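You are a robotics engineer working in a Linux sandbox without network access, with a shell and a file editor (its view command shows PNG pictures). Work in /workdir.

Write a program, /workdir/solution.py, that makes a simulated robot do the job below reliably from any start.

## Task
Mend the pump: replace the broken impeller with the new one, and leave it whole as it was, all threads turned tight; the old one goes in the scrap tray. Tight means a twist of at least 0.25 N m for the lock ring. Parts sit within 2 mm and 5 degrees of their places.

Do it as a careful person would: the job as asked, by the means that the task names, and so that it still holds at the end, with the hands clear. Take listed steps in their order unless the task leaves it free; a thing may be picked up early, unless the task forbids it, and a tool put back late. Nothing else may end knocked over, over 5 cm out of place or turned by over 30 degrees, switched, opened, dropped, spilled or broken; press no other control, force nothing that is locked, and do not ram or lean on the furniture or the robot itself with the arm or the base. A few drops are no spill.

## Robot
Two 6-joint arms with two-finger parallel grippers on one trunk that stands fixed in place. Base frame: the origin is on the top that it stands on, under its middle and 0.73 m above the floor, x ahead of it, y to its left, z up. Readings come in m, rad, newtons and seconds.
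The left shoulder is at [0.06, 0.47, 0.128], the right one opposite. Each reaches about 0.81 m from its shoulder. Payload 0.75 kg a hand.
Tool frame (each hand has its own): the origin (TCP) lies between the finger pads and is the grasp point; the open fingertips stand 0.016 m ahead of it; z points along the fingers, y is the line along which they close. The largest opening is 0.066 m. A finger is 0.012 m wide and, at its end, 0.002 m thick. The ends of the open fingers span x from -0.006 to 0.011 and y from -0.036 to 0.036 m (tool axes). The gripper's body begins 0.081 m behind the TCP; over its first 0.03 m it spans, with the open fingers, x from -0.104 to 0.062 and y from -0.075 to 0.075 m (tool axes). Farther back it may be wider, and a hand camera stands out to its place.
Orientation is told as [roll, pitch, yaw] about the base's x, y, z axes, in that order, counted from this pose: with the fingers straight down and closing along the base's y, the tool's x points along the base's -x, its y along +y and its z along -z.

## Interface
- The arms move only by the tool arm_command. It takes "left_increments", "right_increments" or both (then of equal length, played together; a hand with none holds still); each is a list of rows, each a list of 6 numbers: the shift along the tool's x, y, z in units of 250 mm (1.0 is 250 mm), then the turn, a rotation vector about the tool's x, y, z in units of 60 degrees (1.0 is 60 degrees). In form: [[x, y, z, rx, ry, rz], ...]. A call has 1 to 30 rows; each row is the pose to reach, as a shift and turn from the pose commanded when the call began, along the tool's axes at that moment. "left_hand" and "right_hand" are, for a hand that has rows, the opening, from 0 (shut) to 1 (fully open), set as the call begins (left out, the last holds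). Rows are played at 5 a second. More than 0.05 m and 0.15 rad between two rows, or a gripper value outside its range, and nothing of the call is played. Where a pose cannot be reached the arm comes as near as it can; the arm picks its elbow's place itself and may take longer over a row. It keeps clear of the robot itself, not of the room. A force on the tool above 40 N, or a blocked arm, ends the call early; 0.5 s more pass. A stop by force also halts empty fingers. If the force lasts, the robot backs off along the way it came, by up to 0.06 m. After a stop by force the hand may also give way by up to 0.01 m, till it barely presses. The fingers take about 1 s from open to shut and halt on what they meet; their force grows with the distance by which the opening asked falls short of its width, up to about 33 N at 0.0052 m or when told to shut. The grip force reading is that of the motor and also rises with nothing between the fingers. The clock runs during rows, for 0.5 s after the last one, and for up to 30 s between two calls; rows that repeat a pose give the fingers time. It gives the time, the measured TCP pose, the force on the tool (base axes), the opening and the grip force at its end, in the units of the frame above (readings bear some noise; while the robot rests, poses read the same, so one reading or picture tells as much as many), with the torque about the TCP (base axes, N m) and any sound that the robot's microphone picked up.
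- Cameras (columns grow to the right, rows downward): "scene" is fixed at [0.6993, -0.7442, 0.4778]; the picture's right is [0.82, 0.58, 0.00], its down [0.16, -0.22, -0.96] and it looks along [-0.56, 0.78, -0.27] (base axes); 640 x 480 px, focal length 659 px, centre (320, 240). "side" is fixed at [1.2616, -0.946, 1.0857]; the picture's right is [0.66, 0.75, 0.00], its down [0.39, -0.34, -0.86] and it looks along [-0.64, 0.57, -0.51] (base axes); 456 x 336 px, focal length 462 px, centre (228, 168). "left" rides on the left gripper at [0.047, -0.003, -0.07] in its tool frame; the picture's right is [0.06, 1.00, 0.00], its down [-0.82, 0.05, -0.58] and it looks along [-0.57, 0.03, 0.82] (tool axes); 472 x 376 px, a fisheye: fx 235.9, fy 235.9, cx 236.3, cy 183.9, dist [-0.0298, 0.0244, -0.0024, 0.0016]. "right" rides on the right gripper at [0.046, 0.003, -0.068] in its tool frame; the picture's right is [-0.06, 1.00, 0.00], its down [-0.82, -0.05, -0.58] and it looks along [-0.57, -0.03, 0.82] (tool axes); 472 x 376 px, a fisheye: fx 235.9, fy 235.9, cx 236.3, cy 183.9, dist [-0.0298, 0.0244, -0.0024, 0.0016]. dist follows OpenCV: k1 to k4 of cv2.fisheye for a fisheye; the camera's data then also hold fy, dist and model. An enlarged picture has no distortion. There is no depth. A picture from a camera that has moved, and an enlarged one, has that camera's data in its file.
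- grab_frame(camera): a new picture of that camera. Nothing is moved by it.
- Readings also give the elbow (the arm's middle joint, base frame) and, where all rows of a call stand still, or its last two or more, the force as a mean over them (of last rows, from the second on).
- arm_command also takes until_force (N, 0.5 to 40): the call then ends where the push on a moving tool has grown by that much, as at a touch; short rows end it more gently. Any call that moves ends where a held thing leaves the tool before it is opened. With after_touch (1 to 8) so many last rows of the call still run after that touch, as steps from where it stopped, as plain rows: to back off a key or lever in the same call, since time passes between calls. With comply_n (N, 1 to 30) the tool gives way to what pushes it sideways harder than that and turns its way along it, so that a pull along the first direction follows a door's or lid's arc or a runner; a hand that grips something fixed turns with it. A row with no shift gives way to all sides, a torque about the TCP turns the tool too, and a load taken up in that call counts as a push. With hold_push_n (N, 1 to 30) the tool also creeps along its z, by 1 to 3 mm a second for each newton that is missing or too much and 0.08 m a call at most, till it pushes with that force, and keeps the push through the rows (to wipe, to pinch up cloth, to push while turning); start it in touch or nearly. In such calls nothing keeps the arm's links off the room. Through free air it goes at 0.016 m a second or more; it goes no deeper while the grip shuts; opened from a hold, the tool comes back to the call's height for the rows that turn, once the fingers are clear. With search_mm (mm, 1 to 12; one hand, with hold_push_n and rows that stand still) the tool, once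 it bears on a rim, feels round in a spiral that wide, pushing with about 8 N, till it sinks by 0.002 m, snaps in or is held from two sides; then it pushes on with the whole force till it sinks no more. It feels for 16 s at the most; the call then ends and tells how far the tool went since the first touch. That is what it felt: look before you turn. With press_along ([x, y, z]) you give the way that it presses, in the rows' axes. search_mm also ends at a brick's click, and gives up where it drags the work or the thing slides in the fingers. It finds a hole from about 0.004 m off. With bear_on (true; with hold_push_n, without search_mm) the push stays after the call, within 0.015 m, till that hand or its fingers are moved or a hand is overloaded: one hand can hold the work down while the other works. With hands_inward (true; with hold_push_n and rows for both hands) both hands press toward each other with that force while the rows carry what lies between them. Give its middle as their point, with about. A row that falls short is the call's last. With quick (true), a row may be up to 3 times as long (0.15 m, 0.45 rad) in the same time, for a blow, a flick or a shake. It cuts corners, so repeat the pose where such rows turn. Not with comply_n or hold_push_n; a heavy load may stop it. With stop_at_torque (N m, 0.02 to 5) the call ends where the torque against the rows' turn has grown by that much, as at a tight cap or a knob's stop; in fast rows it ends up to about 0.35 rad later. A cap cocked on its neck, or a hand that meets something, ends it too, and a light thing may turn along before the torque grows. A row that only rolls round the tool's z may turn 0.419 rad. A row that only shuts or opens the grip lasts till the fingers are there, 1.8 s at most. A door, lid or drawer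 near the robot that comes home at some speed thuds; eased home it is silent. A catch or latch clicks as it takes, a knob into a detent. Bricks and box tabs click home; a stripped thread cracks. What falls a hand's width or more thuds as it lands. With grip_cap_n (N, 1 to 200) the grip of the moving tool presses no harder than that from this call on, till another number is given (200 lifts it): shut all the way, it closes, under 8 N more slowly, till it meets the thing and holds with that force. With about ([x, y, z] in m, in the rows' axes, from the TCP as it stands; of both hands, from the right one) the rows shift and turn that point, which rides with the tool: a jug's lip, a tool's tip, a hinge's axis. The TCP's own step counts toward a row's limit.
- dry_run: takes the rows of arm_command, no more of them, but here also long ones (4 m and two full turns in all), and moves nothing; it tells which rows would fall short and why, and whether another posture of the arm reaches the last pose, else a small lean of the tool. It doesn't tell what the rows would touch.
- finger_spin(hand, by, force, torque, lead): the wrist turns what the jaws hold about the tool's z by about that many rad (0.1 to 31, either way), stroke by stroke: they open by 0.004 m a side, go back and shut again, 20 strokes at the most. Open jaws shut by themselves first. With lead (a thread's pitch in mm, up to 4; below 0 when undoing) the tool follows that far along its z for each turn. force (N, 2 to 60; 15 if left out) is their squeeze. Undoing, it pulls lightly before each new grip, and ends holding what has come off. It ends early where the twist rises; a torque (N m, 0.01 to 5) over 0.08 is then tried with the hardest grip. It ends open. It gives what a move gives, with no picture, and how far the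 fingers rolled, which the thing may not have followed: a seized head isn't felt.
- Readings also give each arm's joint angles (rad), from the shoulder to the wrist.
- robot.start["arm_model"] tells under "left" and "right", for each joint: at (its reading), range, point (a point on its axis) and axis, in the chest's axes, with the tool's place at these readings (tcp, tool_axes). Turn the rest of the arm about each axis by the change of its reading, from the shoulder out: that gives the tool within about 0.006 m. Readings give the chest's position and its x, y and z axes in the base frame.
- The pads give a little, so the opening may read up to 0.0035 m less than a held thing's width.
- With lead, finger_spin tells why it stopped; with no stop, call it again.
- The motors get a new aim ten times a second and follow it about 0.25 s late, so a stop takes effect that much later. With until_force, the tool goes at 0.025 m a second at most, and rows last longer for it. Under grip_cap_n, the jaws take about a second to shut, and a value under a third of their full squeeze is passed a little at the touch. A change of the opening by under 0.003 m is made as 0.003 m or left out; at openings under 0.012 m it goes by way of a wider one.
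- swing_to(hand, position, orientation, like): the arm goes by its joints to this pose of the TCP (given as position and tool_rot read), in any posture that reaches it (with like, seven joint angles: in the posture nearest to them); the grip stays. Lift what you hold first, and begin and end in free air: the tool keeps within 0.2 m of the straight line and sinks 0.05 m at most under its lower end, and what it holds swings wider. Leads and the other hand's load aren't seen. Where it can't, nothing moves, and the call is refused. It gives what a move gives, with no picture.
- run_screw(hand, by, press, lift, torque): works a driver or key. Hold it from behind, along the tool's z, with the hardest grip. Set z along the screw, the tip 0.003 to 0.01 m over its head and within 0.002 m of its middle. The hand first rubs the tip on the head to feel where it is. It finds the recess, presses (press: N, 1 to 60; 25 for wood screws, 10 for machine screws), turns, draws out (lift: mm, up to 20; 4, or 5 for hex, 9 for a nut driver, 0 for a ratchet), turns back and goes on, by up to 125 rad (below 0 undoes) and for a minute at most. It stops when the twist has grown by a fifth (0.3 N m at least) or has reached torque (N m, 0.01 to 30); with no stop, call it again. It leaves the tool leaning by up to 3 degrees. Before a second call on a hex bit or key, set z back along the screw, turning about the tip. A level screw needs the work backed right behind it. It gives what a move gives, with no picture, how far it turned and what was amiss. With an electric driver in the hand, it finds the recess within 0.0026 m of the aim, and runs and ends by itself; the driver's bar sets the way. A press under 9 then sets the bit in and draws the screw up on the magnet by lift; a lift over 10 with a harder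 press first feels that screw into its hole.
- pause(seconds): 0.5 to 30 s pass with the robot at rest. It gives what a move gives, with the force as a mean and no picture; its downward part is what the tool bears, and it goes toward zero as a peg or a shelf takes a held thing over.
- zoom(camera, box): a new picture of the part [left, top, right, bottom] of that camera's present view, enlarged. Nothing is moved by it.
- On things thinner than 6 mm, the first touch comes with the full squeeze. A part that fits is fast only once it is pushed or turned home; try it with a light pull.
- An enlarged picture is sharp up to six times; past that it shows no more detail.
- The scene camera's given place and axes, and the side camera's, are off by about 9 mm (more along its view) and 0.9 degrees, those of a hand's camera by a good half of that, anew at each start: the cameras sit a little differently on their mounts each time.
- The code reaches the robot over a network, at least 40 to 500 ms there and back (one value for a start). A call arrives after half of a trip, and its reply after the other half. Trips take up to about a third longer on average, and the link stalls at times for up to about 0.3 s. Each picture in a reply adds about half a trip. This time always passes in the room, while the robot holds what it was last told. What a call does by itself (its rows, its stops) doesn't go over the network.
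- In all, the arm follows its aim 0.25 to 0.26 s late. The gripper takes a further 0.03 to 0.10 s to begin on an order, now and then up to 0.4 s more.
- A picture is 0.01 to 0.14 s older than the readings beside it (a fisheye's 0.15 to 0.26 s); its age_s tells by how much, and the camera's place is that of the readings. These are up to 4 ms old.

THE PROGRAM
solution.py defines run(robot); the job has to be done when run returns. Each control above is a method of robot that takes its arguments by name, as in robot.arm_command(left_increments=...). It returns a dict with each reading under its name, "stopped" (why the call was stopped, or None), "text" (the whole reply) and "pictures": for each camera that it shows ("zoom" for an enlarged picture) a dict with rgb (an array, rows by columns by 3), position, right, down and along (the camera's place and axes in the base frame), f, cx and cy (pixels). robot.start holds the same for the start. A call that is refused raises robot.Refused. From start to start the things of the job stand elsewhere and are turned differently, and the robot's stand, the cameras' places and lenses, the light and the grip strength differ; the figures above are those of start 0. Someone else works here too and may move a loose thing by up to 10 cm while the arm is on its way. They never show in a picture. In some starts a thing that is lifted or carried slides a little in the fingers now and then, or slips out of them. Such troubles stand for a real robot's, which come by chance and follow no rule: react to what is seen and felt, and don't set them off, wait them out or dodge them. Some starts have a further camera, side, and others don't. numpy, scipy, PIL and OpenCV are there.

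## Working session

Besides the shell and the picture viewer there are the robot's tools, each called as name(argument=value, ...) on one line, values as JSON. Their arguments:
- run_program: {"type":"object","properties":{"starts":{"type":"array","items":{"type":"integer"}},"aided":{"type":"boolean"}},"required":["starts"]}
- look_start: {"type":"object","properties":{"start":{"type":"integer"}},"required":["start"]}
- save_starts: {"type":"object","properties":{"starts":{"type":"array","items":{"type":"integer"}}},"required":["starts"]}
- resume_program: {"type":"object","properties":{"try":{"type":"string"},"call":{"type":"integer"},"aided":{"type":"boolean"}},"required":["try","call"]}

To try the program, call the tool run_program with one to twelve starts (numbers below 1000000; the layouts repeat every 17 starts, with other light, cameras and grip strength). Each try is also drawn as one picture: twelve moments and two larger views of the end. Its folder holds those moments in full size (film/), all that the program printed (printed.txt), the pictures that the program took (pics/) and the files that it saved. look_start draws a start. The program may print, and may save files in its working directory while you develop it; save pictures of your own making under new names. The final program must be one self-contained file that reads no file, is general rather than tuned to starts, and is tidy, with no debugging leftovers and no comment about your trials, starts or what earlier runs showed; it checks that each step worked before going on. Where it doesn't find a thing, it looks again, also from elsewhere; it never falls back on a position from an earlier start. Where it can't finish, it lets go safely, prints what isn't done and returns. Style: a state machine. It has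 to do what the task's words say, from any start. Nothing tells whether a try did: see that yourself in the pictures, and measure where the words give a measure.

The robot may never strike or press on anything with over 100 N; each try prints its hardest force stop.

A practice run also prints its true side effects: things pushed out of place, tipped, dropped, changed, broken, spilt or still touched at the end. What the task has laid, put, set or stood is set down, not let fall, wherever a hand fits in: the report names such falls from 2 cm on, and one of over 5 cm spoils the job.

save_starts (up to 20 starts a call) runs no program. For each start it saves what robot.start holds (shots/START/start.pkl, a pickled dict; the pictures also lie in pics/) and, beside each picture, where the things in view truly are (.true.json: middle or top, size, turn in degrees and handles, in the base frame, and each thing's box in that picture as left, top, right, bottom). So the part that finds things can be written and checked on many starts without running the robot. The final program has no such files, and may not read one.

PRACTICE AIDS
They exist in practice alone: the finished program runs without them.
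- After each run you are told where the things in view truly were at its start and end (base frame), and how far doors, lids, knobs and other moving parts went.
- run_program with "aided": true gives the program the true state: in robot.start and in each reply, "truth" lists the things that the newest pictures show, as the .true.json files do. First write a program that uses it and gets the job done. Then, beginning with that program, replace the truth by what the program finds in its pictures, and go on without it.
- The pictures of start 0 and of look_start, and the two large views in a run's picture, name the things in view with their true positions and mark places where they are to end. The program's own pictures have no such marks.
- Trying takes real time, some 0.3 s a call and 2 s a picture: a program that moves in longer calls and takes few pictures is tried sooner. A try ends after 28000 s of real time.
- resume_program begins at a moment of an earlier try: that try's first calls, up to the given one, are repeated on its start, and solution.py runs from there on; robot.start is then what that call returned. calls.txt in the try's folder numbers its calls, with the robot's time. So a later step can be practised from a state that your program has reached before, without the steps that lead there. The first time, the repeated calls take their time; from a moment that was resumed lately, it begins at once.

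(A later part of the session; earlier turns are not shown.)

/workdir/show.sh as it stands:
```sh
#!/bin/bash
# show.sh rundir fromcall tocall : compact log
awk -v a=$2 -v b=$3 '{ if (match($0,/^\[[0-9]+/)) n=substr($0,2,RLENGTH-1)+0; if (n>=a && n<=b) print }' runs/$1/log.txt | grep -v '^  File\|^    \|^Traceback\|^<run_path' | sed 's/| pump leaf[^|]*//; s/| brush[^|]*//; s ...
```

run_program(starts=[25,33,19,21,22,23,24,26,27,28,30,31], aided=true)

```text
start 25: the program ran to its end; ended at 789 s after 434 calls; force stops 0; side effects: none; picture: runs/034_start25/film.png
truly, at the start (base frame, m): new impeller middle [0.274, -0.194, 0.018], turned 88.0 degrees; pump cover middle [0.185, 0.05, 0.105], turned 90.0 degrees; slip ring middle [0.185, 0.05, 0.09], turned 90.0 degrees; lock ring middle [0.185, 0.05, 0.082], turned 90.0 degrees; inlet strainer middle [0.185, 0.05, 0.133], turned 90.0 degrees; scrap tray top [0.158, 0.288, 0.004], turned 112.0 degrees; pump body middle [0.185, 0.05, 0.038], turned 90.0 degrees; scrap tray middle [0.158, 0.288, 0.018], turned 112.0 degrees; pump parts board middle [0.071, -0.214, 0.019], turned 84.0 degrees
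truly, at the end (base frame, m): new impeller middle [0.184, 0.05, 0.056], turned 160.0 degrees; wear plate middle [0.184, 0.05, 0.08], turned 91.0 degrees; sealing ring middle [0.184, 0.05, 0.081], turned 91.0 degrees; pump cover middle [0.184, 0.05, 0.105], turned 89.0 degrees; slip ring middle [0.184, 0.05, 0.09], turned 89.0 degrees; lock ring middle [0.185, 0.05, 0.082], turned 74.0 degrees; inlet strainer middle [0.184, 0.05, 0.133], turned 89.0 degrees; broken impeller middle [0.157, 0.292, 0.036], turned 90.0 degrees; scrap tray top [0.158, 0.288, 0.004], turned 112.0 degrees; scrap tray middle [0.158, 0.288, 0.018], turned 112.0 degrees; pump parts board middle [0.071, -0.214, 0.019], turned 84.0 degrees; pump body middle [0.185, 0.05, 0.038], turned 90.0 degrees
[434 789s] The pump is mended.
[434 789s] end cpu 54

start 33: the program ran to its end; ended at 720 s after 418 calls; force stops 0; side effects: none; picture: runs/034_start33/film.png
truly, at the start (base frame, m): new impeller middle [0.0, -0.201, 0.041], turned 146.0 degrees; pump cover middle [0.135, 0.05, 0.105], turned 90.0 degrees; lock ring middle [0.135, 0.05, 0.082], turned 90.0 degrees; inlet strainer middle [0.135, 0.05, 0.133], turned 90.0 degrees; scrap tray top [0.135, 0.265, 0.004], turned 108.0 degrees; scrap tray middle [0.135, 0.265, 0.018], turned 108.0 degrees
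truly, at the end (base frame, m): new impeller middle [0.135, 0.05, 0.056], turned 146.0 degrees; wear plate middle [0.135, 0.05, 0.08], turned 91.0 degrees; sealing ring middle [0.135, 0.05, 0.081], turned 90.0 degrees; pump cover middle [0.135, 0.05, 0.105], turned 84.0 degrees; slip ring middle [0.135, 0.05, 0.09], turned 79.0 degrees; lock ring middle [0.135, 0.05, 0.082], turned 72.0 degrees; inlet strainer middle [0.135, 0.05, 0.133], turned 84.0 degrees; broken impeller middle [0.135, 0.267, 0.036], turned 90.0 degrees; scrap tray top [0.135, 0.265, 0.004], turned 108.0 degrees; scrap tray middle [0.135, 0.265, 0.018], turned 108.0 degrees; pump parts board middle [0.012, -0.229, 0.019], turned 92.0 degrees
[418 720s] The pump is mended.
[418 720s] end cpu 45

start 19: the program ran to its end; ended at 743 s after 419 calls; force stops 0; side effects: none; picture: runs/034_start19/film.png
truly, at the start (base frame, m): new impeller middle [0.066, -0.156, 0.041], turned 103.0 degrees; pump cover middle [0.185, 0.05, 0.105], turned 90.0 degrees; slip ring middle [0.185, 0.05, 0.09], turned 90.0 degrees; lock ring middle [0.185, 0.05, 0.082], turned 90.0 degrees; inlet strainer middle [0.185, 0.05, 0.133], turned 90.0 degrees; scrap tray top [0.111, 0.255, 0.004], turned 114.0 degrees; scrap tray middle [0.111, 0.255, 0.018], turned 114.0 degrees; pump body middle [0.185, 0.05, 0.038], turned 90.0 degrees
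truly, at the end (base frame, m): new impeller middle [0.185, 0.05, 0.056], turned 103.0 degrees; wear plate middle [0.185, 0.049, 0.08], turned 86.0 degrees; sealing ring middle [0.185, 0.049, 0.081], turned 86.0 degrees; pump cover middle [0.185, 0.05, 0.105], turned 90.0 degrees; slip ring middle [0.185, 0.05, 0.09], turned 95.0 degrees; lock ring middle [0.185, 0.05, 0.082], turned 74.0 degrees; inlet strainer middle [0.185, 0.05, 0.133], turned 90.0 degrees; broken impeller middle [0.111, 0.259, 0.036], turned 91.0 degrees; scrap tray top [0.111, 0.254, 0.004], turned 114.0 degrees; scrap tray middle [0.111, 0.254, 0.018], turned 114.0 degrees; pump parts board middle [0.08, -0.209, 0.019], turned 86.0 degrees; pump body middle [0.185, 0.05, 0.038], turned 90.0 degrees
[419 743s] The pump is mended.
[419 743s] end cpu 57

start 21: the program ran to its end; ended at 824 s after 412 calls; force stops 0; side effects: none; picture: runs/034_start21/film.png
truly, at the start (base frame, m): new impeller middle [0.141, -0.158, 0.041], turned -161.0 degrees; pump cover middle [0.185, 0.05, 0.105], turned 90.0 degrees; slip ring middle [0.185, 0.05, 0.09], turned 90.0 degrees; lock ring middle [0.185, 0.05, 0.082], turned 90.0 degrees; inlet strainer middle [0.185, 0.05, 0.133], turned 90.0 degrees; scrap tray top [0.184, 0.298, 0.004], turned 108.0 degrees; scrap tray middle [0.184, 0.298, 0.018], turned 108.0 degrees; pump body middle [0.185, 0.05, 0.038], turned 90.0 degrees
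truly, at the end (base frame, m): new impeller middle [0.185, 0.05, 0.056], turned -161.0 degrees; wear plate middle [0.185, 0.051, 0.08], turned 89.0 degrees; sealing ring middle [0.185, 0.05, 0.081], turned 84.0 degrees; pump cover middle [0.186, 0.05, 0.105], turned 89.0 degrees; slip ring middle [0.186, 0.05, 0.09], turned 90.0 degrees; lock ring middle [0.185, 0.05, 0.082], turned 73.0 degrees; inlet strainer middle [0.186, 0.05, 0.133], turned 89.0 degrees; broken impeller middle [0.181, 0.302, 0.036], turned 88.0 degrees; scrap tray top [0.184, 0.297, 0.004], turned 108.0 degrees; scrap tray middle [0.184, 0.297, 0.018], turned 108.0 degrees; pump parts board middle [0.097, -0.222, 0.019], turned 81.0 degrees; pump body middle [0.185, 0.05, 0.038], turned 90.0 degrees
[412 824s] The pump is mended.
[412 824s] end cpu 53

start 22: the program ran to its end; ended at 724 s after 409 calls; force stops 0; side effects: none; picture: runs/034_start22/film.png
truly, at the start (base frame, m): new impeller middle [0.288, -0.037, 0.018], turned -45.0 degrees; pump cover middle [0.185, 0.05, 0.105], turned 90.0 degrees; slip ring middle [0.185, 0.05, 0.09], turned 90.0 degrees; lock ring middle [0.185, 0.05, 0.082], turned 90.0 degrees; inlet strainer middle [0.185, 0.05, 0.133], turned 90.0 degrees; scrap tray top [0.131, 0.281, 0.004], turned 102.0 degrees; pump body middle [0.185, 0.05, 0.038], turned 90.0 degrees; scrap tray middle [0.131, 0.281, 0.018], turned 102.0 degrees; pump parts board middle [0.123, -0.222, 0.019], turned 94.0 degrees
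truly, at the end (base frame, m): new impeller middle [0.185, 0.051, 0.056], turned 160.0 degrees; pump cover middle [0.184, 0.05, 0.105], turned 88.0 degrees; slip ring middle [0.184, 0.05, 0.09], turned 86.0 degrees; lock ring middle [0.185, 0.05, 0.082], turned 72.0 degrees; inlet strainer middle [0.184, 0.05, 0.133], turned 88.0 degrees; broken impeller middle [0.129, 0.281, 0.036], turned 91.0 degrees; scrap tray top [0.131, 0.281, 0.004], turned 102.0 degrees; scrap tray middle [0.131, 0.281, 0.018], turned 102.0 degrees; pump parts board middle [0.123, -0.222, 0.019], turned 94.0 degrees; pump body middle [0.185, 0.05, 0.038], turned 90.0 degrees
[409 724s] The pump is mended.
[409 724s] end cpu 61

start 23: the program ran to its end; ended at 896 s after 423 calls; force stops 0; side effects: none; picture: runs/034_start23/film.png
truly, at the start (base frame, m): new impeller middle [0.087, -0.183, 0.041], turned -174.0 degrees; pump cover middle [0.185, 0.05, 0.105], turned 90.0 degrees; slip ring middle [0.185, 0.05, 0.09], turned 90.0 degrees; lock ring middle [0.185, 0.05, 0.082], turned 90.0 degrees; inlet strainer middle [0.185, 0.05, 0.133], turned 90.0 degrees; scrap tray top [0.074, 0.264, 0.004], turned 96.0 degrees; pump body middle [0.185, 0.05, 0.038], turned 90.0 degrees; pump parts board middle [0.095, -0.218, 0.019], turned 93.0 degrees; scrap tray middle [0.074, 0.264, 0.018], turned 96.0 degrees
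truly, at the end (base frame, m): new impeller middle [0.185, 0.049, 0.056], turned -174.0 degrees; wear plate middle [0.185, 0.049, 0.08], turned 87.0 degrees; sealing ring middle [0.186, 0.049, 0.081], turned 86.0 degrees; pump cover middle [0.186, 0.049, 0.105], turned 89.0 degrees; slip ring middle [0.185, 0.049, 0.09], turned 83.0 degrees; lock ring middle [0.185, 0.05, 0.082], turned 75.0 degrees; inlet strainer middle [0.186, 0.049, 0.133], turned 89.0 degrees; broken impeller middle [0.073, 0.27, 0.036], turned 91.0 degrees; scrap tray top [0.074, 0.263, 0.004], turned 96.0 degrees; scrap tray middle [0.074, 0.263, 0.018], turned 96.0 degrees; pump parts board middle [0.095, -0.218, 0.019], turned 93.0 degrees; pump body middle [0.185, 0.05, 0.038], turned 90.0 degrees
[423 896s] The pump is mended.
[423 896s] end cpu 51

start 24: the program ran to its end; ended at 757 s after 410 calls; force stops 0; side effects: none; picture: runs/034_start24/film.png
truly, at the start (base frame, m): new impeller middle [0.167, -0.229, 0.041], turned -178.0 degrees; pump cover middle [0.185, 0.05, 0.105], turned 90.0 degrees; slip ring middle [0.185, 0.05, 0.09], turned 90.0 degrees; lock ring middle [0.185, 0.05, 0.082], turned 90.0 degrees; inlet strainer middle [0.185, 0.05, 0.133], turned 90.0 degrees; scrap tray top [0.071, 0.242, 0.004], turned 76.0 degrees; pump body middle [0.185, 0.05, 0.038], turned 90.0 degrees; scrap tray middle [0.071, 0.242, 0.018], turned 76.0 degrees; pump parts board middle [0.076, -0.223, 0.019], turned 95.0 degrees
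truly, at the end (base frame, m): new impeller middle [0.185, 0.049, 0.056], turned 179.0 degrees; wear plate middle [0.185, 0.05, 0.08], turned 90.0 degrees; sealing ring middle [0.184, 0.049, 0.081], turned 89.0 degrees; pump cover middle [0.185, 0.049, 0.105], turned 89.0 degrees; slip ring middle [0.185, 0.05, 0.09], turned 89.0 degrees; lock ring middle [0.185, 0.05, 0.082], turned 74.0 degrees; inlet strainer middle [0.185, 0.049, 0.133], turned 89.0 degrees; broken impeller middle [0.072, 0.244, 0.036], turned 90.0 degrees; scrap tray top [0.071, 0.242, 0.004], turned 76.0 degrees; scrap tray middle [0.071, 0.242, 0.018], turned 76.0 degrees; pump parts board middle [0.076, -0.223, 0.019], turned 95.0 degrees; pump body middle [0.185, 0.05, 0.038], turned 90.0 degrees
[410 756s] The pump is mended.
[410 756s] end cpu 59

start 26: the program ran to its end; ended at 713 s after 410 calls; force stops 0; side effects: none; picture: runs/034_start26/film.png
truly, at the start (base frame, m): new impeller middle [0.21, -0.165, 0.041], turned -73.0 degrees; pump cover middle [0.185, 0.05, 0.105], turned 90.0 degrees; lock ring middle [0.185, 0.05, 0.082], turned 90.0 degrees; inlet strainer middle [0.185, 0.05, 0.133], turned 90.0 degrees; scrap tray top [0.089, 0.238, 0.004], turned 85.0 degrees; pump body middle [0.185, 0.05, 0.038], turned 90.0 degrees; scrap tray middle [0.089, 0.238, 0.018], turned 85.0 degrees; pump parts board middle [0.074, -0.201, 0.019], turned 91.0 degrees
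truly, at the end (base frame, m): new impeller middle [0.186, 0.05, 0.056], turned -72.0 degrees; pump cover middle [0.185, 0.049, 0.105], turned 78.0 degrees; slip ring middle [0.186, 0.05, 0.09], turned -37.0 degrees; lock ring middle [0.185, 0.05, 0.082], turned -66.0 degrees; inlet strainer middle [0.185, 0.049, 0.133], turned 78.0 degrees; broken impeller middle [0.091, 0.24, 0.036], turned 90.0 degrees; scrap tray top [0.089, 0.238, 0.004], turned 85.0 degrees; scrap tray middle [0.089, 0.238, 0.018], turned 85.0 degrees; pump parts board middle [0.074, -0.201, 0.019], turned 91.0 degrees; pump body middle [0.185, 0.05, 0.038], turned 90.0 degrees
[410 712s] The pump is mended.
[410 712s] end cpu 59

start 27: the program ran to its end; ended at 786 s after 442 calls; force stops 0; side effects: none; picture: runs/034_start27/film.png
truly, at the start (base frame, m): new impeller middle [0.162, -0.207, 0.041], turned 111.0 degrees; pump cover middle [0.185, 0.0, 0.105], turned 90.0 degrees; slip ring middle [0.185, 0.0, 0.09], turned 90.0 degrees; lock ring middle [0.185, 0.0, 0.082], turned 90.0 degrees; inlet strainer middle [0.185, 0.0, 0.133], turned 90.0 degrees; scrap tray top [0.148, 0.263, 0.004], turned 79.0 degrees; pump body middle [0.185, 0.0, 0.038], turned 90.0 degrees; scrap tray middle [0.148, 0.263, 0.018], turned 79.0 degrees; pump parts board middle [0.107, -0.233, 0.019], turned 91.0 degrees
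truly, at the end (base frame, m): new impeller middle [0.185, 0.0, 0.056], turned -116.0 degrees; wear plate middle [0.185, -0.001, 0.08], turned 91.0 degrees; sealing ring middle [0.185, 0.0, 0.081], turned 92.0 degrees; pump cover middle [0.072, 0.07, 0.021], turned 87.0 degrees; lock ring middle [0.072, 0.07, 0.015], turned -91.0 degrees; inlet strainer middle [0.072, 0.07, 0.049], turned 87.0 degrees; broken impeller middle [0.146, 0.267, 0.036], turned 91.0 degrees; scrap tray top [0.148, 0.263, 0.004], turned 79.0 degrees; pump body middle [0.185, 0.0, 0.038], turned 90.0 degrees; scrap tray middle [0.148, 0.263, 0.018], turned 79.0 degrees; pump leaflet middle [-0.203, -0.009, 0.133], turned 77.0 degrees; pump parts board middle [0.107, -0.233, 0.019], turned 91.0 degrees
[222 395s] fit_new: the new impeller is not where it was
[334 614s] fit_top: a pose is out of reach of the right arm
[367 667s] fit_top: a pose is out of reach of the right arm
[397 713s] fit_top: a pose is out of reach of the right arm
[426 761s] fit_top: a pose is out of reach of the right arm
[442 786s] letting go: a pose is out of reach of the right arm
[442 786s] Not done: the cover and lock ring are not back.
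[442 786s] end cpu 70

start 28: the program ran to its end; ended at 723 s after 402 calls; force stops 0; side effects: none; picture: runs/034_start28/film.png
truly, at the start (base frame, m): new impeller middle [0.12, -0.201, 0.041], turned -89.0 degrees; pump cover middle [0.185, 0.05, 0.105], turned 90.0 degrees; lock ring middle [0.185, 0.05, 0.082], turned 90.0 degrees; inlet strainer middle [0.185, 0.05, 0.133], turned 90.0 degrees; scrap tray top [0.14, 0.237, 0.004], turned 79.0 degrees; pump body middle [0.185, 0.05, 0.038], turned 90.0 degrees; scrap tray middle [0.14, 0.237, 0.018], turned 79.0 degrees; pump parts board middle [0.112, -0.225, 0.019], turned 74.0 degrees
truly, at the end (base frame, m): new impeller middle [0.185, 0.051, 0.056], turned -89.0 degrees; wear plate middle [0.184, 0.05, 0.08], turned 89.0 degrees; sealing ring middle [0.184, 0.05, 0.081], turned 89.0 degrees; pump cover middle [0.184, 0.05, 0.105], turned 88.0 degrees; slip ring middle [0.184, 0.05, 0.09], turned 88.0 degrees; lock ring middle [0.185, 0.05, 0.082], turned 75.0 degrees; inlet strainer middle [0.184, 0.05, 0.133], turned 88.0 degrees; broken impeller middle [0.138, 0.239, 0.036], turned 83.0 degrees; scrap tray top [0.14, 0.237, 0.004], turned 79.0 degrees; scrap tray middle [0.14, 0.237, 0.018], turned 79.0 degrees; pump parts board middle [0.112, -0.225, 0.019], turned 74.0 degrees
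[402 723s] The pump is mended.
[402 723s] end cpu 48

start 30: the program ran to its end; ended at 376 s after 183 calls; force stops 0; side effects: none; picture: runs/034_start30/film.png
truly, at the start (base frame, m): new impeller middle [0.123, -0.18, 0.041], turned -160.0 degrees; pump cover middle [0.135, 0.05, 0.105], turned 90.0 degrees; lock ring middle [0.135, 0.05, 0.082], turned 90.0 degrees; inlet strainer middle [0.135, 0.05, 0.133], turned 90.0 degrees; scrap tray top [0.047, 0.278, 0.004], turned 89.0 degrees; scrap tray middle [0.047, 0.278, 0.018], turned 89.0 degrees
truly, at the end (base frame, m): new impeller middle [0.123, -0.18, 0.041], turned -160.0 degrees; wear plate middle [0.185, 0.187, 0.01], turned 90.0 degrees; sealing ring middle [0.185, 0.187, 0.011], turned 90.0 degrees; pump cover middle [0.016, 0.099, 0.021], turned 89.0 degrees; lock ring middle [0.016, 0.097, 0.015], turned -91.0 degrees; inlet strainer middle [0.016, 0.099, 0.049], turned 89.0 degrees; broken impeller middle [0.051, 0.312, 0.036], turned 91.0 degrees; scrap tray top [0.047, 0.278, 0.004], turned 89.0 degrees; scrap tray middle [0.047, 0.278, 0.018], turned 89.0 degrees; pump body middle [0.135, 0.05, 0.038], turned 90.0 degrees; pump leaflet middle [-0.26, 0.136, 0.133], turned 88.0 degrees; pump parts board middle [0.043, -0.2, 0.019], turned 89.0 degrees
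[177 365s] fit_new: the left arm finds no free way
[180 373s] fit_new: the left arm finds no free way
[181 373s] fit_new: the left arm finds no free way
[182 373s] fit_new: the left arm finds no free way
[183 373s] Not done: the pump is open and has no impeller.
[183 373s] end cpu 33

start 31: the program ran to its end; ended at 723 s after 430 calls; force stops 0; side effects: none; picture: runs/034_start31/film.png
truly, at the start (base frame, m): new impeller middle [0.207, -0.135, 0.041], turned 95.0 degrees; pump cover middle [0.185, 0.05, 0.105], turned 90.0 degrees; slip ring middle [0.185, 0.05, 0.09], turned 90.0 degrees; lock ring middle [0.185, 0.05, 0.082], turned 90.0 degrees; inlet strainer middle [0.185, 0.05, 0.133], turned 90.0 degrees; scrap tray top [0.083, 0.256, 0.004], turned 59.0 degrees; scrap tray middle [0.083, 0.256, 0.018], turned 59.0 degrees; pump body middle [0.185, 0.05, 0.038], turned 90.0 degrees; pump parts board middle [0.115, -0.22, 0.019], turned 95.0 degrees
truly, at the end (base frame, m): new impeller middle [0.185, 0.051, 0.056], turned 95.0 degrees; pump cover middle [0.184, 0.051, 0.105], turned 83.0 degrees; slip ring middle [0.184, 0.051, 0.09], turned 64.0 degrees; lock ring middle [0.185, 0.05, 0.082], turned 78.0 degrees; inlet strainer middle [0.184, 0.051, 0.133], turned 83.0 degrees; broken impeller middle [0.081, 0.258, 0.036], turned 93.0 degrees; scrap tray top [0.083, 0.256, 0.004], turned 59.0 degrees; scrap tray middle [0.083, 0.256, 0.018], turned 59.0 degrees; pump parts board middle [0.115, -0.22, 0.019], turned 95.0 degrees; pump body middle [0.185, 0.05, 0.038], turned 90.0 degrees
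[145 238s] remove_plate: the wear plate slipped out of the fingers
[430 724s] The pump is mended.
[430 724s] end cpu 60
```

```bash
cd /workdir && ./show.sh 034_start26 250 999 230 | grep -v "see_pump\|settled" | cut -c1-230 | tail -62
```

```text
[253 424s] see wear plate 0.87 d [-0.1 -0.1 0.2 -0.3 -0. -0. ] [69.3 74.9 0.8] t0.7 y0
[257 430s] closed wear plate w 29.0 hold [ 0.3 0. -0.4]
[259 432s] see_load wear plate 0.84 d [ 0.2 -0.1 -0.7 0.2 0.6 -0. ] [68.7 73.1 21. ] t1.8 y0
[260 432s] TRUTH picked body [185. 50.] 90.0 | new impel [ 0 0 56] t0 | wear plat [-110 25 30] t1 | sealing r [-110 25 31] t1 | pump cove [ 50 130 21] t0 | lock ring [ 51 130 15] t0 | inlet str [ 50 130 49] t0 | broken im [-94 190
[263 439s] see_load wear plate 0.74 d [-0.1 0. 0.2 0.1 -0.2 0. ] [177.9 49.2 104.1] t0.3 y0
[265 442s] see_load wear plate 0.75 d [ 0.1 0. -0.3 0.1 0.3 0. ] [179.3 49.6 92.5] t0.3 y0
[272 457s] lowered wear plate rest 1.1 xy [-0.4 0.3] f [0.3, 1.9, 14.3]
[273 463s] stirred 2.0 1.1 -> 1.2 xy [0.5 0.4] f [2.1, 9.0, -0.3]
[278 469s] TRUTH released body [185. 50.] 90.0 | new impel [ 0 0 56] t0 | wear plat [ 0 1 80] t0 | sealing r [ 0 1 81] t0 | pump cove [ 50 130 21] t0 | lock ring [ 51 130 15] t0 | inlet str [ 50 130 49] t0 | broken im [-94 190 36]
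[280 471s] inspect wear plate 0.94 d [ 0. 0.1 -0.1 -0.3 0.2 0. ] [179.2 49.4 70.3] t0.6 y0
[280 471s] inspected wear plate (array([ 0. , 0.1, -0.1]), (0.3))
[280 471s] ===== fit_top cpu 42
[280 471s] plan cover ('left', (58.9), '[230.9 176.3 62.6] t179.8 y-63', '[180.6 47.1 147.4] t179.7 y-63')
[284 482s] see cover 0.75 d [-0. 0. -0.4 0.1 0. 0. ] [229.6 179.2 -0.8] t0.2 y72
[286 485s] see cover 0.68 d [-0.4 0.2 0.3 0. -0.1 -0. ] [229.2 179.4 -0.5] t0.3 y72
[289 490s] see cover 0.60 d [-0.1 -0.1 0.2 0.1 -0.2 -0. ] [229.2 179.3 -0.3] t0.4 y72
[293 496s] closed cover w 42.1 hold [-1.9 0. -1.1]
[295 499s] see_load cover 0.81 d [ 0.7 -0.3 0.3 -0.3 -0.7 0. ] [229.1 178.9 36.6] t0.7 y72
[296 499s] TRUTH picked body [185. 50.] 90.0 | new impel [ 0 0 56] t0 | wear plat [ 0 1 80] t0 | sealing r [ 0 1 81] t0 | pump cove [ 49 130 58] t0 | slip ring [ 49 130 44] t0 | lock ring [ 50 130 35] t0 | inlet str [ 49 130 86] t
[300 508s] see_load cover 0.82 d [-0. -0. 0.1 -0. -0. 0. ] [180. 50.9 117.8] t0.1 y72
[302 511s] see_load cover 0.80 d [ 0. -0. -0. -0. -0. 0.] [180.8 48.6 107.5] t0.2 y72
[308 524s] lowered cover rest -0.8 xy [0.3 0.5] f [0.7, -0.4, 2.3]
[312 529s] TRUTH released body [185. 50.] 90.0 | new impel [ 1 0 56] t0 | wear plat [ 0 -1 80] t0 | sealing r [ 1 0 81] t0 | pump cove [ 1 -1 105] t0 | lock ring [ 0 0 89] t0 | inlet str [ 1 -1 133] t0 | broken im [-94 190 36] t0 
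[314 532s] inspect cover 0.75 d [ 0.2 -0.3 -0.2 -0.4 -0.1 0. ] [180.7 48.3 84.2] t0.4 y0
[314 532s] inspected cover (array([ 0.2, -0.3, -0.2]), (0.4))
[314 532s] ===== tighten cpu 48
[316 535s] inspect lock ring 0.77 d [-0.2 -0. -0.4 -1.2 -0.5 0. ] [180.2 48.3 73.9] t1.2 y0
[316 535s] inspected lock ring (array([-0.2, -0. , -0.4]), (1.3))
[325 555s] closed lock ring w 58.7 hold [-3.2 -0. -1.2]
[329 566s] stroke end tq 0.06 [179.4 49.9 96.3] t179.0 y-122
[330 566s] TRUTH stroke body [185. 50.] 90.0 | new impel [ 1 0 56] t0 | wear plat [ 0 -1 80] t0 | sealing r [ 1 0 81] t0 | pump cove [ 1 -1 105] t0 | slip ring [ 1 -1 91] t0 | lock ring [ 0 0 88] t0 | inlet str [ 1 -1 133] t0 | br
[341 584s] closed lock ring w 58.2 hold [-2.7 -0. 0.2]
[345 596s] stroke end tq 0.04 [178.8 49.2 96.3] t179.4 y-122
[346 596s] TRUTH stroke body [185. 50.] 90.0 | new impel [ 1 0 56] t0 | wear plat [ 0 -1 80] t0 | sealing r [ 1 0 81] t0 | pump cove [ 1 -1 105] t0 | slip ring [ 1 -1 91] t0 | lock ring [ 0 0 86] t0 | inlet str [ 1 -1 133] t0 | br
[358 616s] closed lock ring w 58.0 hold [-2.9 -0. -1.4]
[362 628s] stroke end tq 0.06 [179.1 49.6 93.6] t179.3 y-122
[363 628s] TRUTH stroke body [185. 50.] 90.0 | new impel [ 1 0 56] t0 | wear plat [ 0 -1 80] t0 | sealing r [ 1 0 81] t0 | pump cove [ 1 -1 105] t0 | slip ring [ 1 -1 91] t0 | lock ring [ 0 0 84] t0 | inlet str [ 1 -1 133] t0 | br
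[375 646s] closed lock ring w 58.0 hold [-3.4 0. -0.7]
[379 661s] stroke end tq 0.09 [179.3 49.6 91.7] t179.2 y-122
[380 661s] TRUTH stroke body [185. 50.] 90.0 | new impel [ 1 0 56] t0 | wear plat [ 0 -1 80] t0 | sealing r [ 1 0 81] t0 | pump cove [ 1 -1 105] t0 | slip ring [ 1 -1 91] t0 | lock ring [ 0 0 83] t0 | inlet str [ 1 -1 133] t0 | br
[391 679s] closed lock ring w 58.2 hold [-3.1 0. -0.1]
[394 687s] STOP stopped in row 24 (left hand): the torque grew by the amount asked; the commanded pose is now the measured one
[394 687s] snug tq -0.29 idle 0.06 [178.3 49.2 92.7] t179.3 y-1
[401 694s] tight 0.53 [178.9 49.2 91.8] t179.5 y-9
[401 694s] stroke end tq 0.59 [178.9 49.2 91.8] t179.5 y-9
[402 694s] TRUTH stroke body [185. 50.] 90.0 | new impel [ 1 0 56] t0 | wear plat [ 0 -1 80] t0 | sealing r [ 0 0 81] t0 | pump cove [ 0 -1 105] t0 | lock ring [ 0 0 82] t0 | inlet str [ 0 -1 133] t0 | broken im [-94 190 36] t0 
[405 700s] ===== check cpu 56
[407 704s] inspect lock ring 0.85 d [-0. -0.1 -0.7 -1. -0.2 -0. ] [180.1 48.8 66.3] t1.0 y0
[407 704s] inspected lock ring (array([-0. , -0.1, -0.7]), (1.1))
[409 707s] inspect cover 0.70 d [ 0. -0.2 -0.2 -0.3 0.2 0. ] [180.3 47.8 84. ] t0.4 y0
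[409 707s] inspected cover (array([ 0. , -0.2, -0.2]), (0.4))
[410 712s] >>> The pump is mended.
[410 712s] >>> end cpu 59
```

```bash
cd /workdir && ./show.sh 034_start29 0 0 2>/dev/null; ./show.sh 030_start29 0 999 200 | grep -E "stroke end|TRUTH stroke|TRUTH off" | sed 's/| pump cove[^|]*//; s/| slip ring[^|]*//; s/| inlet[^|]*//;s/| new imp[^|]*//;s/| broken[^|]*//' | cut -c1-150 | tail -14; grep -n -A6 "Traceback" runs/034_start27/log.txt | cut -c1-160 | head -40; grep -A8 "Traceback" runs/034_start30/log.txt | cut -c1-160 | head -24
```

```text
[80 141s] TRUTH stroke body [135. 0.] 90.0 | lock ring [ 0 0 87] t0 
[93 163s] stroke end tq -0.04 [122.9 -6.5 98.6] t179.3 y74
[94 163s] TRUTH stroke body [135. 0.] 90.0 | lock ring [ 0 0 89] t0 
[111 189s] TRUTH off body [135. 0.] 90.0 | wear plat [ 0 0 80] t0 | sealing r [ 0 0 81] t0 | lock ring [ 0 0 103] t1 | 
[337 605s] stroke end tq 0.08 [123.6 -5. 99.3] t179.7 y-131
[338 605s] TRUTH stroke body [135. 0.] 90.0 | wear plat [ 0 0 80] t0 | sealing r [-1 0 81] t0 | lock ring [ 0 0 88] t0 | inl
[353 634s] stroke end tq 0.09 [123.9 -5.1 96.6] t179.6 y-130
[354 634s] TRUTH stroke body [135. 0.] 90.0 | wear plat [ 0 0 80] t0 | sealing r [-1 0 81] t0 | lock ring [ 0 0 86] t0 | inl
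[369 664s] stroke end tq 0.13 [123.2 -5.8 96.5] t179.9 y-131
[370 664s] TRUTH stroke body [135. 0.] 90.0 | wear plat [ 0 0 80] t0 | sealing r [-1 0 81] t0 | lock ring [ 0 0 84] t0 | in
[393 709s] stroke end tq 0.08 [123.2 -5.8 92.9] t179.9 y-131
[394 709s] TRUTH stroke body [135. 0.] 90.0 | wear plat [ 0 0 80] t0 | sealing r [-1 0 81] t0 | lock ring [ 0 0 83] t0 | i
[413 741s] stroke end tq 0.61 [124.3 -5.7 91.1] t179.2 y-29
[414 741s] TRUTH stroke body [135. 0.] 90.0 | wear plat [ 0 0 80] t0 | sealing r [ 0 0 81] t0 | lock ring [ 0 0 82] t0 | inl
116:[222 395s] Traceback (most recent call last):
117-  File "solution.py", line 1536, in g
118-    out = f(self, *a, **k)
119-  File "solution.py", line 1014, in pick
120-    self.watch(arm, part, 6)
121-    ~~~~~~~~~~^^^^^^^^^^^^^^
122-  File "solution.py", line 873, in watch
--
190:[334 614s] Traceback (most recent call last):
191-  File "solution.py", line 812, in travel
192-    arm.go(T, 15 if arm.load else 28)
193-    ~~~~~~^^^^^^^^^^^^^^^^^^^^^^^^^^^
194-  File "solution.py", line 585, in go
195-    a, b = self.line(self.T, goal, (0, 0.01))
196-           ~~~~~~~~~^^^^^^^^^^^^^^^^^^^^^^^^^
--
217:[367 667s] Traceback (most recent call last):
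218-  File "solution.py", line 812, in travel
219-    arm.go(T, 15 if arm.load else 28)
220-    ~~~~~~^^^^^^^^^^^^^^^^^^^^^^^^^^^
221-  File "solution.py", line 585, in go
222-    a, b = self.line(self.T, goal, (0, 0.01))
223-           ~~~~~~~~~^^^^^^^^^^^^^^^^^^^^^^^^^
--
243:[397 713s] Traceback (most recent call last):
244-  File "solution.py", line 812, in travel
245-    arm.go(T, 15 if arm.load else 28)
246-    ~~~~~~^^^^^^^^^^^^^^^^^^^^^^^^^^^
247-  File "solution.py", line 585, in go
248-    a, b = self.line(self.T, goal, (0, 0.01))
249-           ~~~~~~~~~^^^^^^^^^^^^^^^^^^^^^^^^^
--
269:[426 761s] Traceback (most recent call last):
270-  File "solution.py", line 812, in travel
271-    arm.go(T, 15 if arm.load else 28)
272-    ~~~~~~^^^^^^^^^^^^^^^^^^^^^^^^^^^
273-  File "solution.py", line 585, in go
274-    a, b = self.line(self.T, goal, (0, 0.01))
275-           ~~~~~~~~~^^^^^^^^^^^^^^^^^^^^^^^^^
[177 365s] Traceback (most recent call last):
  File "solution.py", line 825, in use
    self.park(other)
    ~~~~~~~~~^^^^^^^
  File "solution.py", line 819, in park
    self.travel(arm, shift(*place, 255) @ spin(arm.azimuth(place)) @ DOWN)
    ~~~~~~~~~~~^^^^^^^^^^^^^^^^^^^^^^^^^^^^^^^^^^^^^^^^^^^^^^^^^^^^^^^^^^^
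  File "solution.py", line 814, in travel
    raise Trouble(f'the {arm.side} arm finds no free way')
--
[180 373s] Traceback (most recent call last):
  File "solution.py", line 825, in use
    self.park(other)
    ~~~~~~~~~^^^^^^^
  File "solution.py", line 819, in park
    self.travel(arm, shift(*place, 255) @ spin(arm.azimuth(place)) @ DOWN)
    ~~~~~~~~~~~^^^^^^^^^^^^^^^^^^^^^^^^^^^^^^^^^^^^^^^^^^^^^^^^^^^^^^^^^^^
  File "solution.py", line 814, in travel
    raise Trouble(f'the {arm.side} arm finds no free way')
--
[181 373s] Traceback (most recent call last):
  File "solution.py", line 825, in use
    self.park(other)
    ~~~~~~~~~^^^^^^^
```

```bash
cd /workdir && ./show.sh 034_start31 125 185 330 | grep -v "see_pump\|settled" | sed 's/| pump cove[^|]*//; s/| slip ring[^|]*//; s/| inlet[^|]*//;s/| new imp[^|]*//' | cut -c1-210; sed -n 140,150p runs/034_start31/calls.txt | cut -c1-200; echo; ./show.sh 034_start27 205 240 330 | grep -v "see_pump\|settled" | sed 's/| pump cove[^|]*//; s/| slip ring[^|]*//; s/| inlet[^|]*//' | cut -c1-170
```

```text
[128 216s] TRUTH released body [185. 50.] 90.0 | sealing r [ 0 -1 81] t0 | lock ring [ 22 131 15] t0 
[129 216s] see cover 0.65 d [-1.7 0.2 0.8 -0. 0.1 0. ] [220. 185.9 0.8] t0.1 y74
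[129 216s] ===== remove_plate cpu 23
[129 216s] plan wear plate ('left', (59.0), '[202.4 50.9 101.7] t179.8 y-74', '[202.4 50.9 101.7] t179.8 y-74')
[141 232s] closed wear plate w 30.1 hold [-0.6 0. -0.4]
[143 236s] see_load wear plate 0.77 d [-0.6 0.3 -0.2 -0.1 -0. -0. ] [199.4 54. 93.6] t1.4 y1
[144 236s] TRUTH picked body [185. 50.] 90.0 | wear plat [ -1 0 103] t1 | sealing r [ -1 0 104] t1 | lock ring [ 22 131 15] t0 
[145 238s] STOP stopped in row 4 (left hand): the held thing left the tool; the commanded pose is now the measured one
[145 238s] >>> remove_plate: the wear plate slipped out of the fingers
[145 238s] Traceback (most recent call last):

[146 238s] TRUTH trouble body [185. 50.] 90.0 | lock ring [ 22 131 15] t0 
[148 243s] ===== remove_plate cpu 25
[150 245s] inspect wear plate 0.93 d [-0.1 0.3 0.2 0.5 0.6 0. ] [200.2 53.9 70.1] t0.4 y1
[150 245s] inspected wear plate (array([-0.1, 0.3, 0.2]), (0.7))
[150 245s] plan wear plate ('left', (59.1), '[201.2 50.7 101.2] t179.7 y-74', '[201.2 50.7 101.2] t179.7 y-74')
[161 260s] closed wear plate w 30.1 hold [0.7 0. 0.3]
[163 264s] see_load wear plate 0.68 d [-0.3 0.4 -1.7 -0.3 2.8 0. ] [200.3 55.1 96.4] t3.1 y1
[164 264s] TRUTH picked body [185. 50.] 90.0 | wear plat [ 0 0 105] t0 | sealing r [ 0 1 106] t0 | lock ring [ 22 131 15] t0 
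[168 272s] see_load wear plate 0.71 d [-0.5 0.1 0.6 -0.2 -0.1 0. ] [83.6 75.2 20.3] t0.3 y1
[172 280s] lowered wear plate rest 0.8 xy [ 0.4 -0.2] f [-0.5, 2.8, 18.3]
[177 286s] TRUTH released body [185. 50.] 90.0 | wear plat [-116 26 10] t0 | sealing r [-116 27 11] t0 | lock ring [ 22 131 15] t0 
[178 286s] see wear plate 0.81 d [ 0.5 0.6 -1. 0.1 -0. 0. ] [84.9 76.4 -1. ] t0.1 y1
[178 286s] ===== scrap_old cpu 29
[178 286s] plan old impeller ('left', (58.8), '[201.5 50.7 90.1] t179.6 y-74', '[ 94.8 253.1 70. ] t180.0 y-74')
140 231.3 s arm_command
141 232.3 s arm_command
142 235.5 s arm_command
143 235.6 s zoom
144 236.1 s zoom
145 238.2 s arm_command
146 238.2 s zoom
147 239.6 s arm_command
148 242.8 s arm_command
149 245.0 s arm_command
150 245.1 s zoom

[213 383s] calibrated right [-0. -0.5 0.3 1.3 -0.1 -0.4] err 0.91 [181.3 0.8 0. ] t0.0 y0 mount [5.6 1. 1. ]
[215 387s] patches (66, 105, 156) [(184, -196, 0)]
[217 389s] patches (66, 105, 156) [(184, -196, 0)]
[218 389s] identify new impeller 0.96 d [-0.9 -1.6 4. 0.1 0.2 -0. ] [ 184.1 -195.8 4.8] t0.2 y-0
[218 389s] identify new impeller 0.36 d [ -0.6 6.7 -10.5 -0. 0. 2.4] [ 186.1 -148.3 1.8] t72.2 y-88
[218 389s] identify new impeller 0.27 d [ 1.6 5.3 -6.3 -0.1 0.1 3.5] [ 200.4 -151.8 6.1] t72.0 y-109
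[218 389s] identify new impeller 0.28 d [ 0.6 -0.5 -1.9 -0. -0. -7.3] [ 221.4 -180.3 10.1] t72.2 y-165
[218 389s] plan new impeller ('right', (59.3), '[ 185. -193. 70.8] t179.8 y75', '[199. 14.8 90. ] t180.0 y75')
[221 395s] see new impeller 0.05 d [-0.3 2.9 0.9 -0. 0. -0. ] [ 183.8 -192.9 5.7] t0.2 y-0
[222 395s] see new impeller 0.10 d [ 5.2 33.1 4.2 -0. 0. 0.1] [ 189.2 -162.7 9. ] t0.2 y0
[222 395s] >>> fit_new: the new impeller is not where it was
[222 395s] Traceback (most recent call last):

[223 395s] TRUTH trouble body [185. 0.] 90.0 | new impel [ -68 -141 27] t72 | wear plat [ 60 135 10] t0 | sealing r [ 61 135 11] t0 | lock ring [-113 80 15] t0 | broken i
[225 400s] ===== fit_new cpu 48
[228 409s] inspect new impeller 0.21 d [-0.1 0.2 -0.1 -0. 0.1 0. ] [198.1 11.9 24.9] t0.2 y2
[228 409s] inspected new impeller None
[231 418s] patches (66, 105, 156) [(136, -136, 0)]
[233 421s] patches (66, 105, 156) [(136, -138, 0)]
[234 421s] identify new impeller 0.53 d [-0.4 -1. 0.6 0. 0. 0. ] [ 137. -138.4 1. ] t0.0 y0
[234 421s] identify new impeller 0.82 d [-3.9 -2.9 1.3 -0. 0. 8.8] [ 120.6 -105.8 12.6] t72.2 y-59
[234 421s] identify new impeller 0.85 d [ 5.6 2.7 2.1 -0.1 -0.1 -12.9] [ 120.2 -106. 12. ] t72.1 y-58
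[234 421s] identify new impeller 0.39 d [ 0.5 0.2 2.1 -0. 0. -0.1] [ 180.4 -139.2 12. ] t72.2 y180
[234 421s] plan new impeller ('right', (48.8), '[ 152.5 -157.6 36.5] t143.9 y-58', '[197.3 7.4 90.6] t144.1 y77')
[237 430s] see new impeller 0.88 d [-1.3 0.6 0.9 0.2 0.1 -1.2] [ 119.3 -105.1 13. ] t72.4 y-59
[239 433s] see new impeller 0.81 d [ 0.6 -1.1 1.3 -0.1 -0. 0.1] [ 119.8 -106.2 14.3] t72.3 y-59
```

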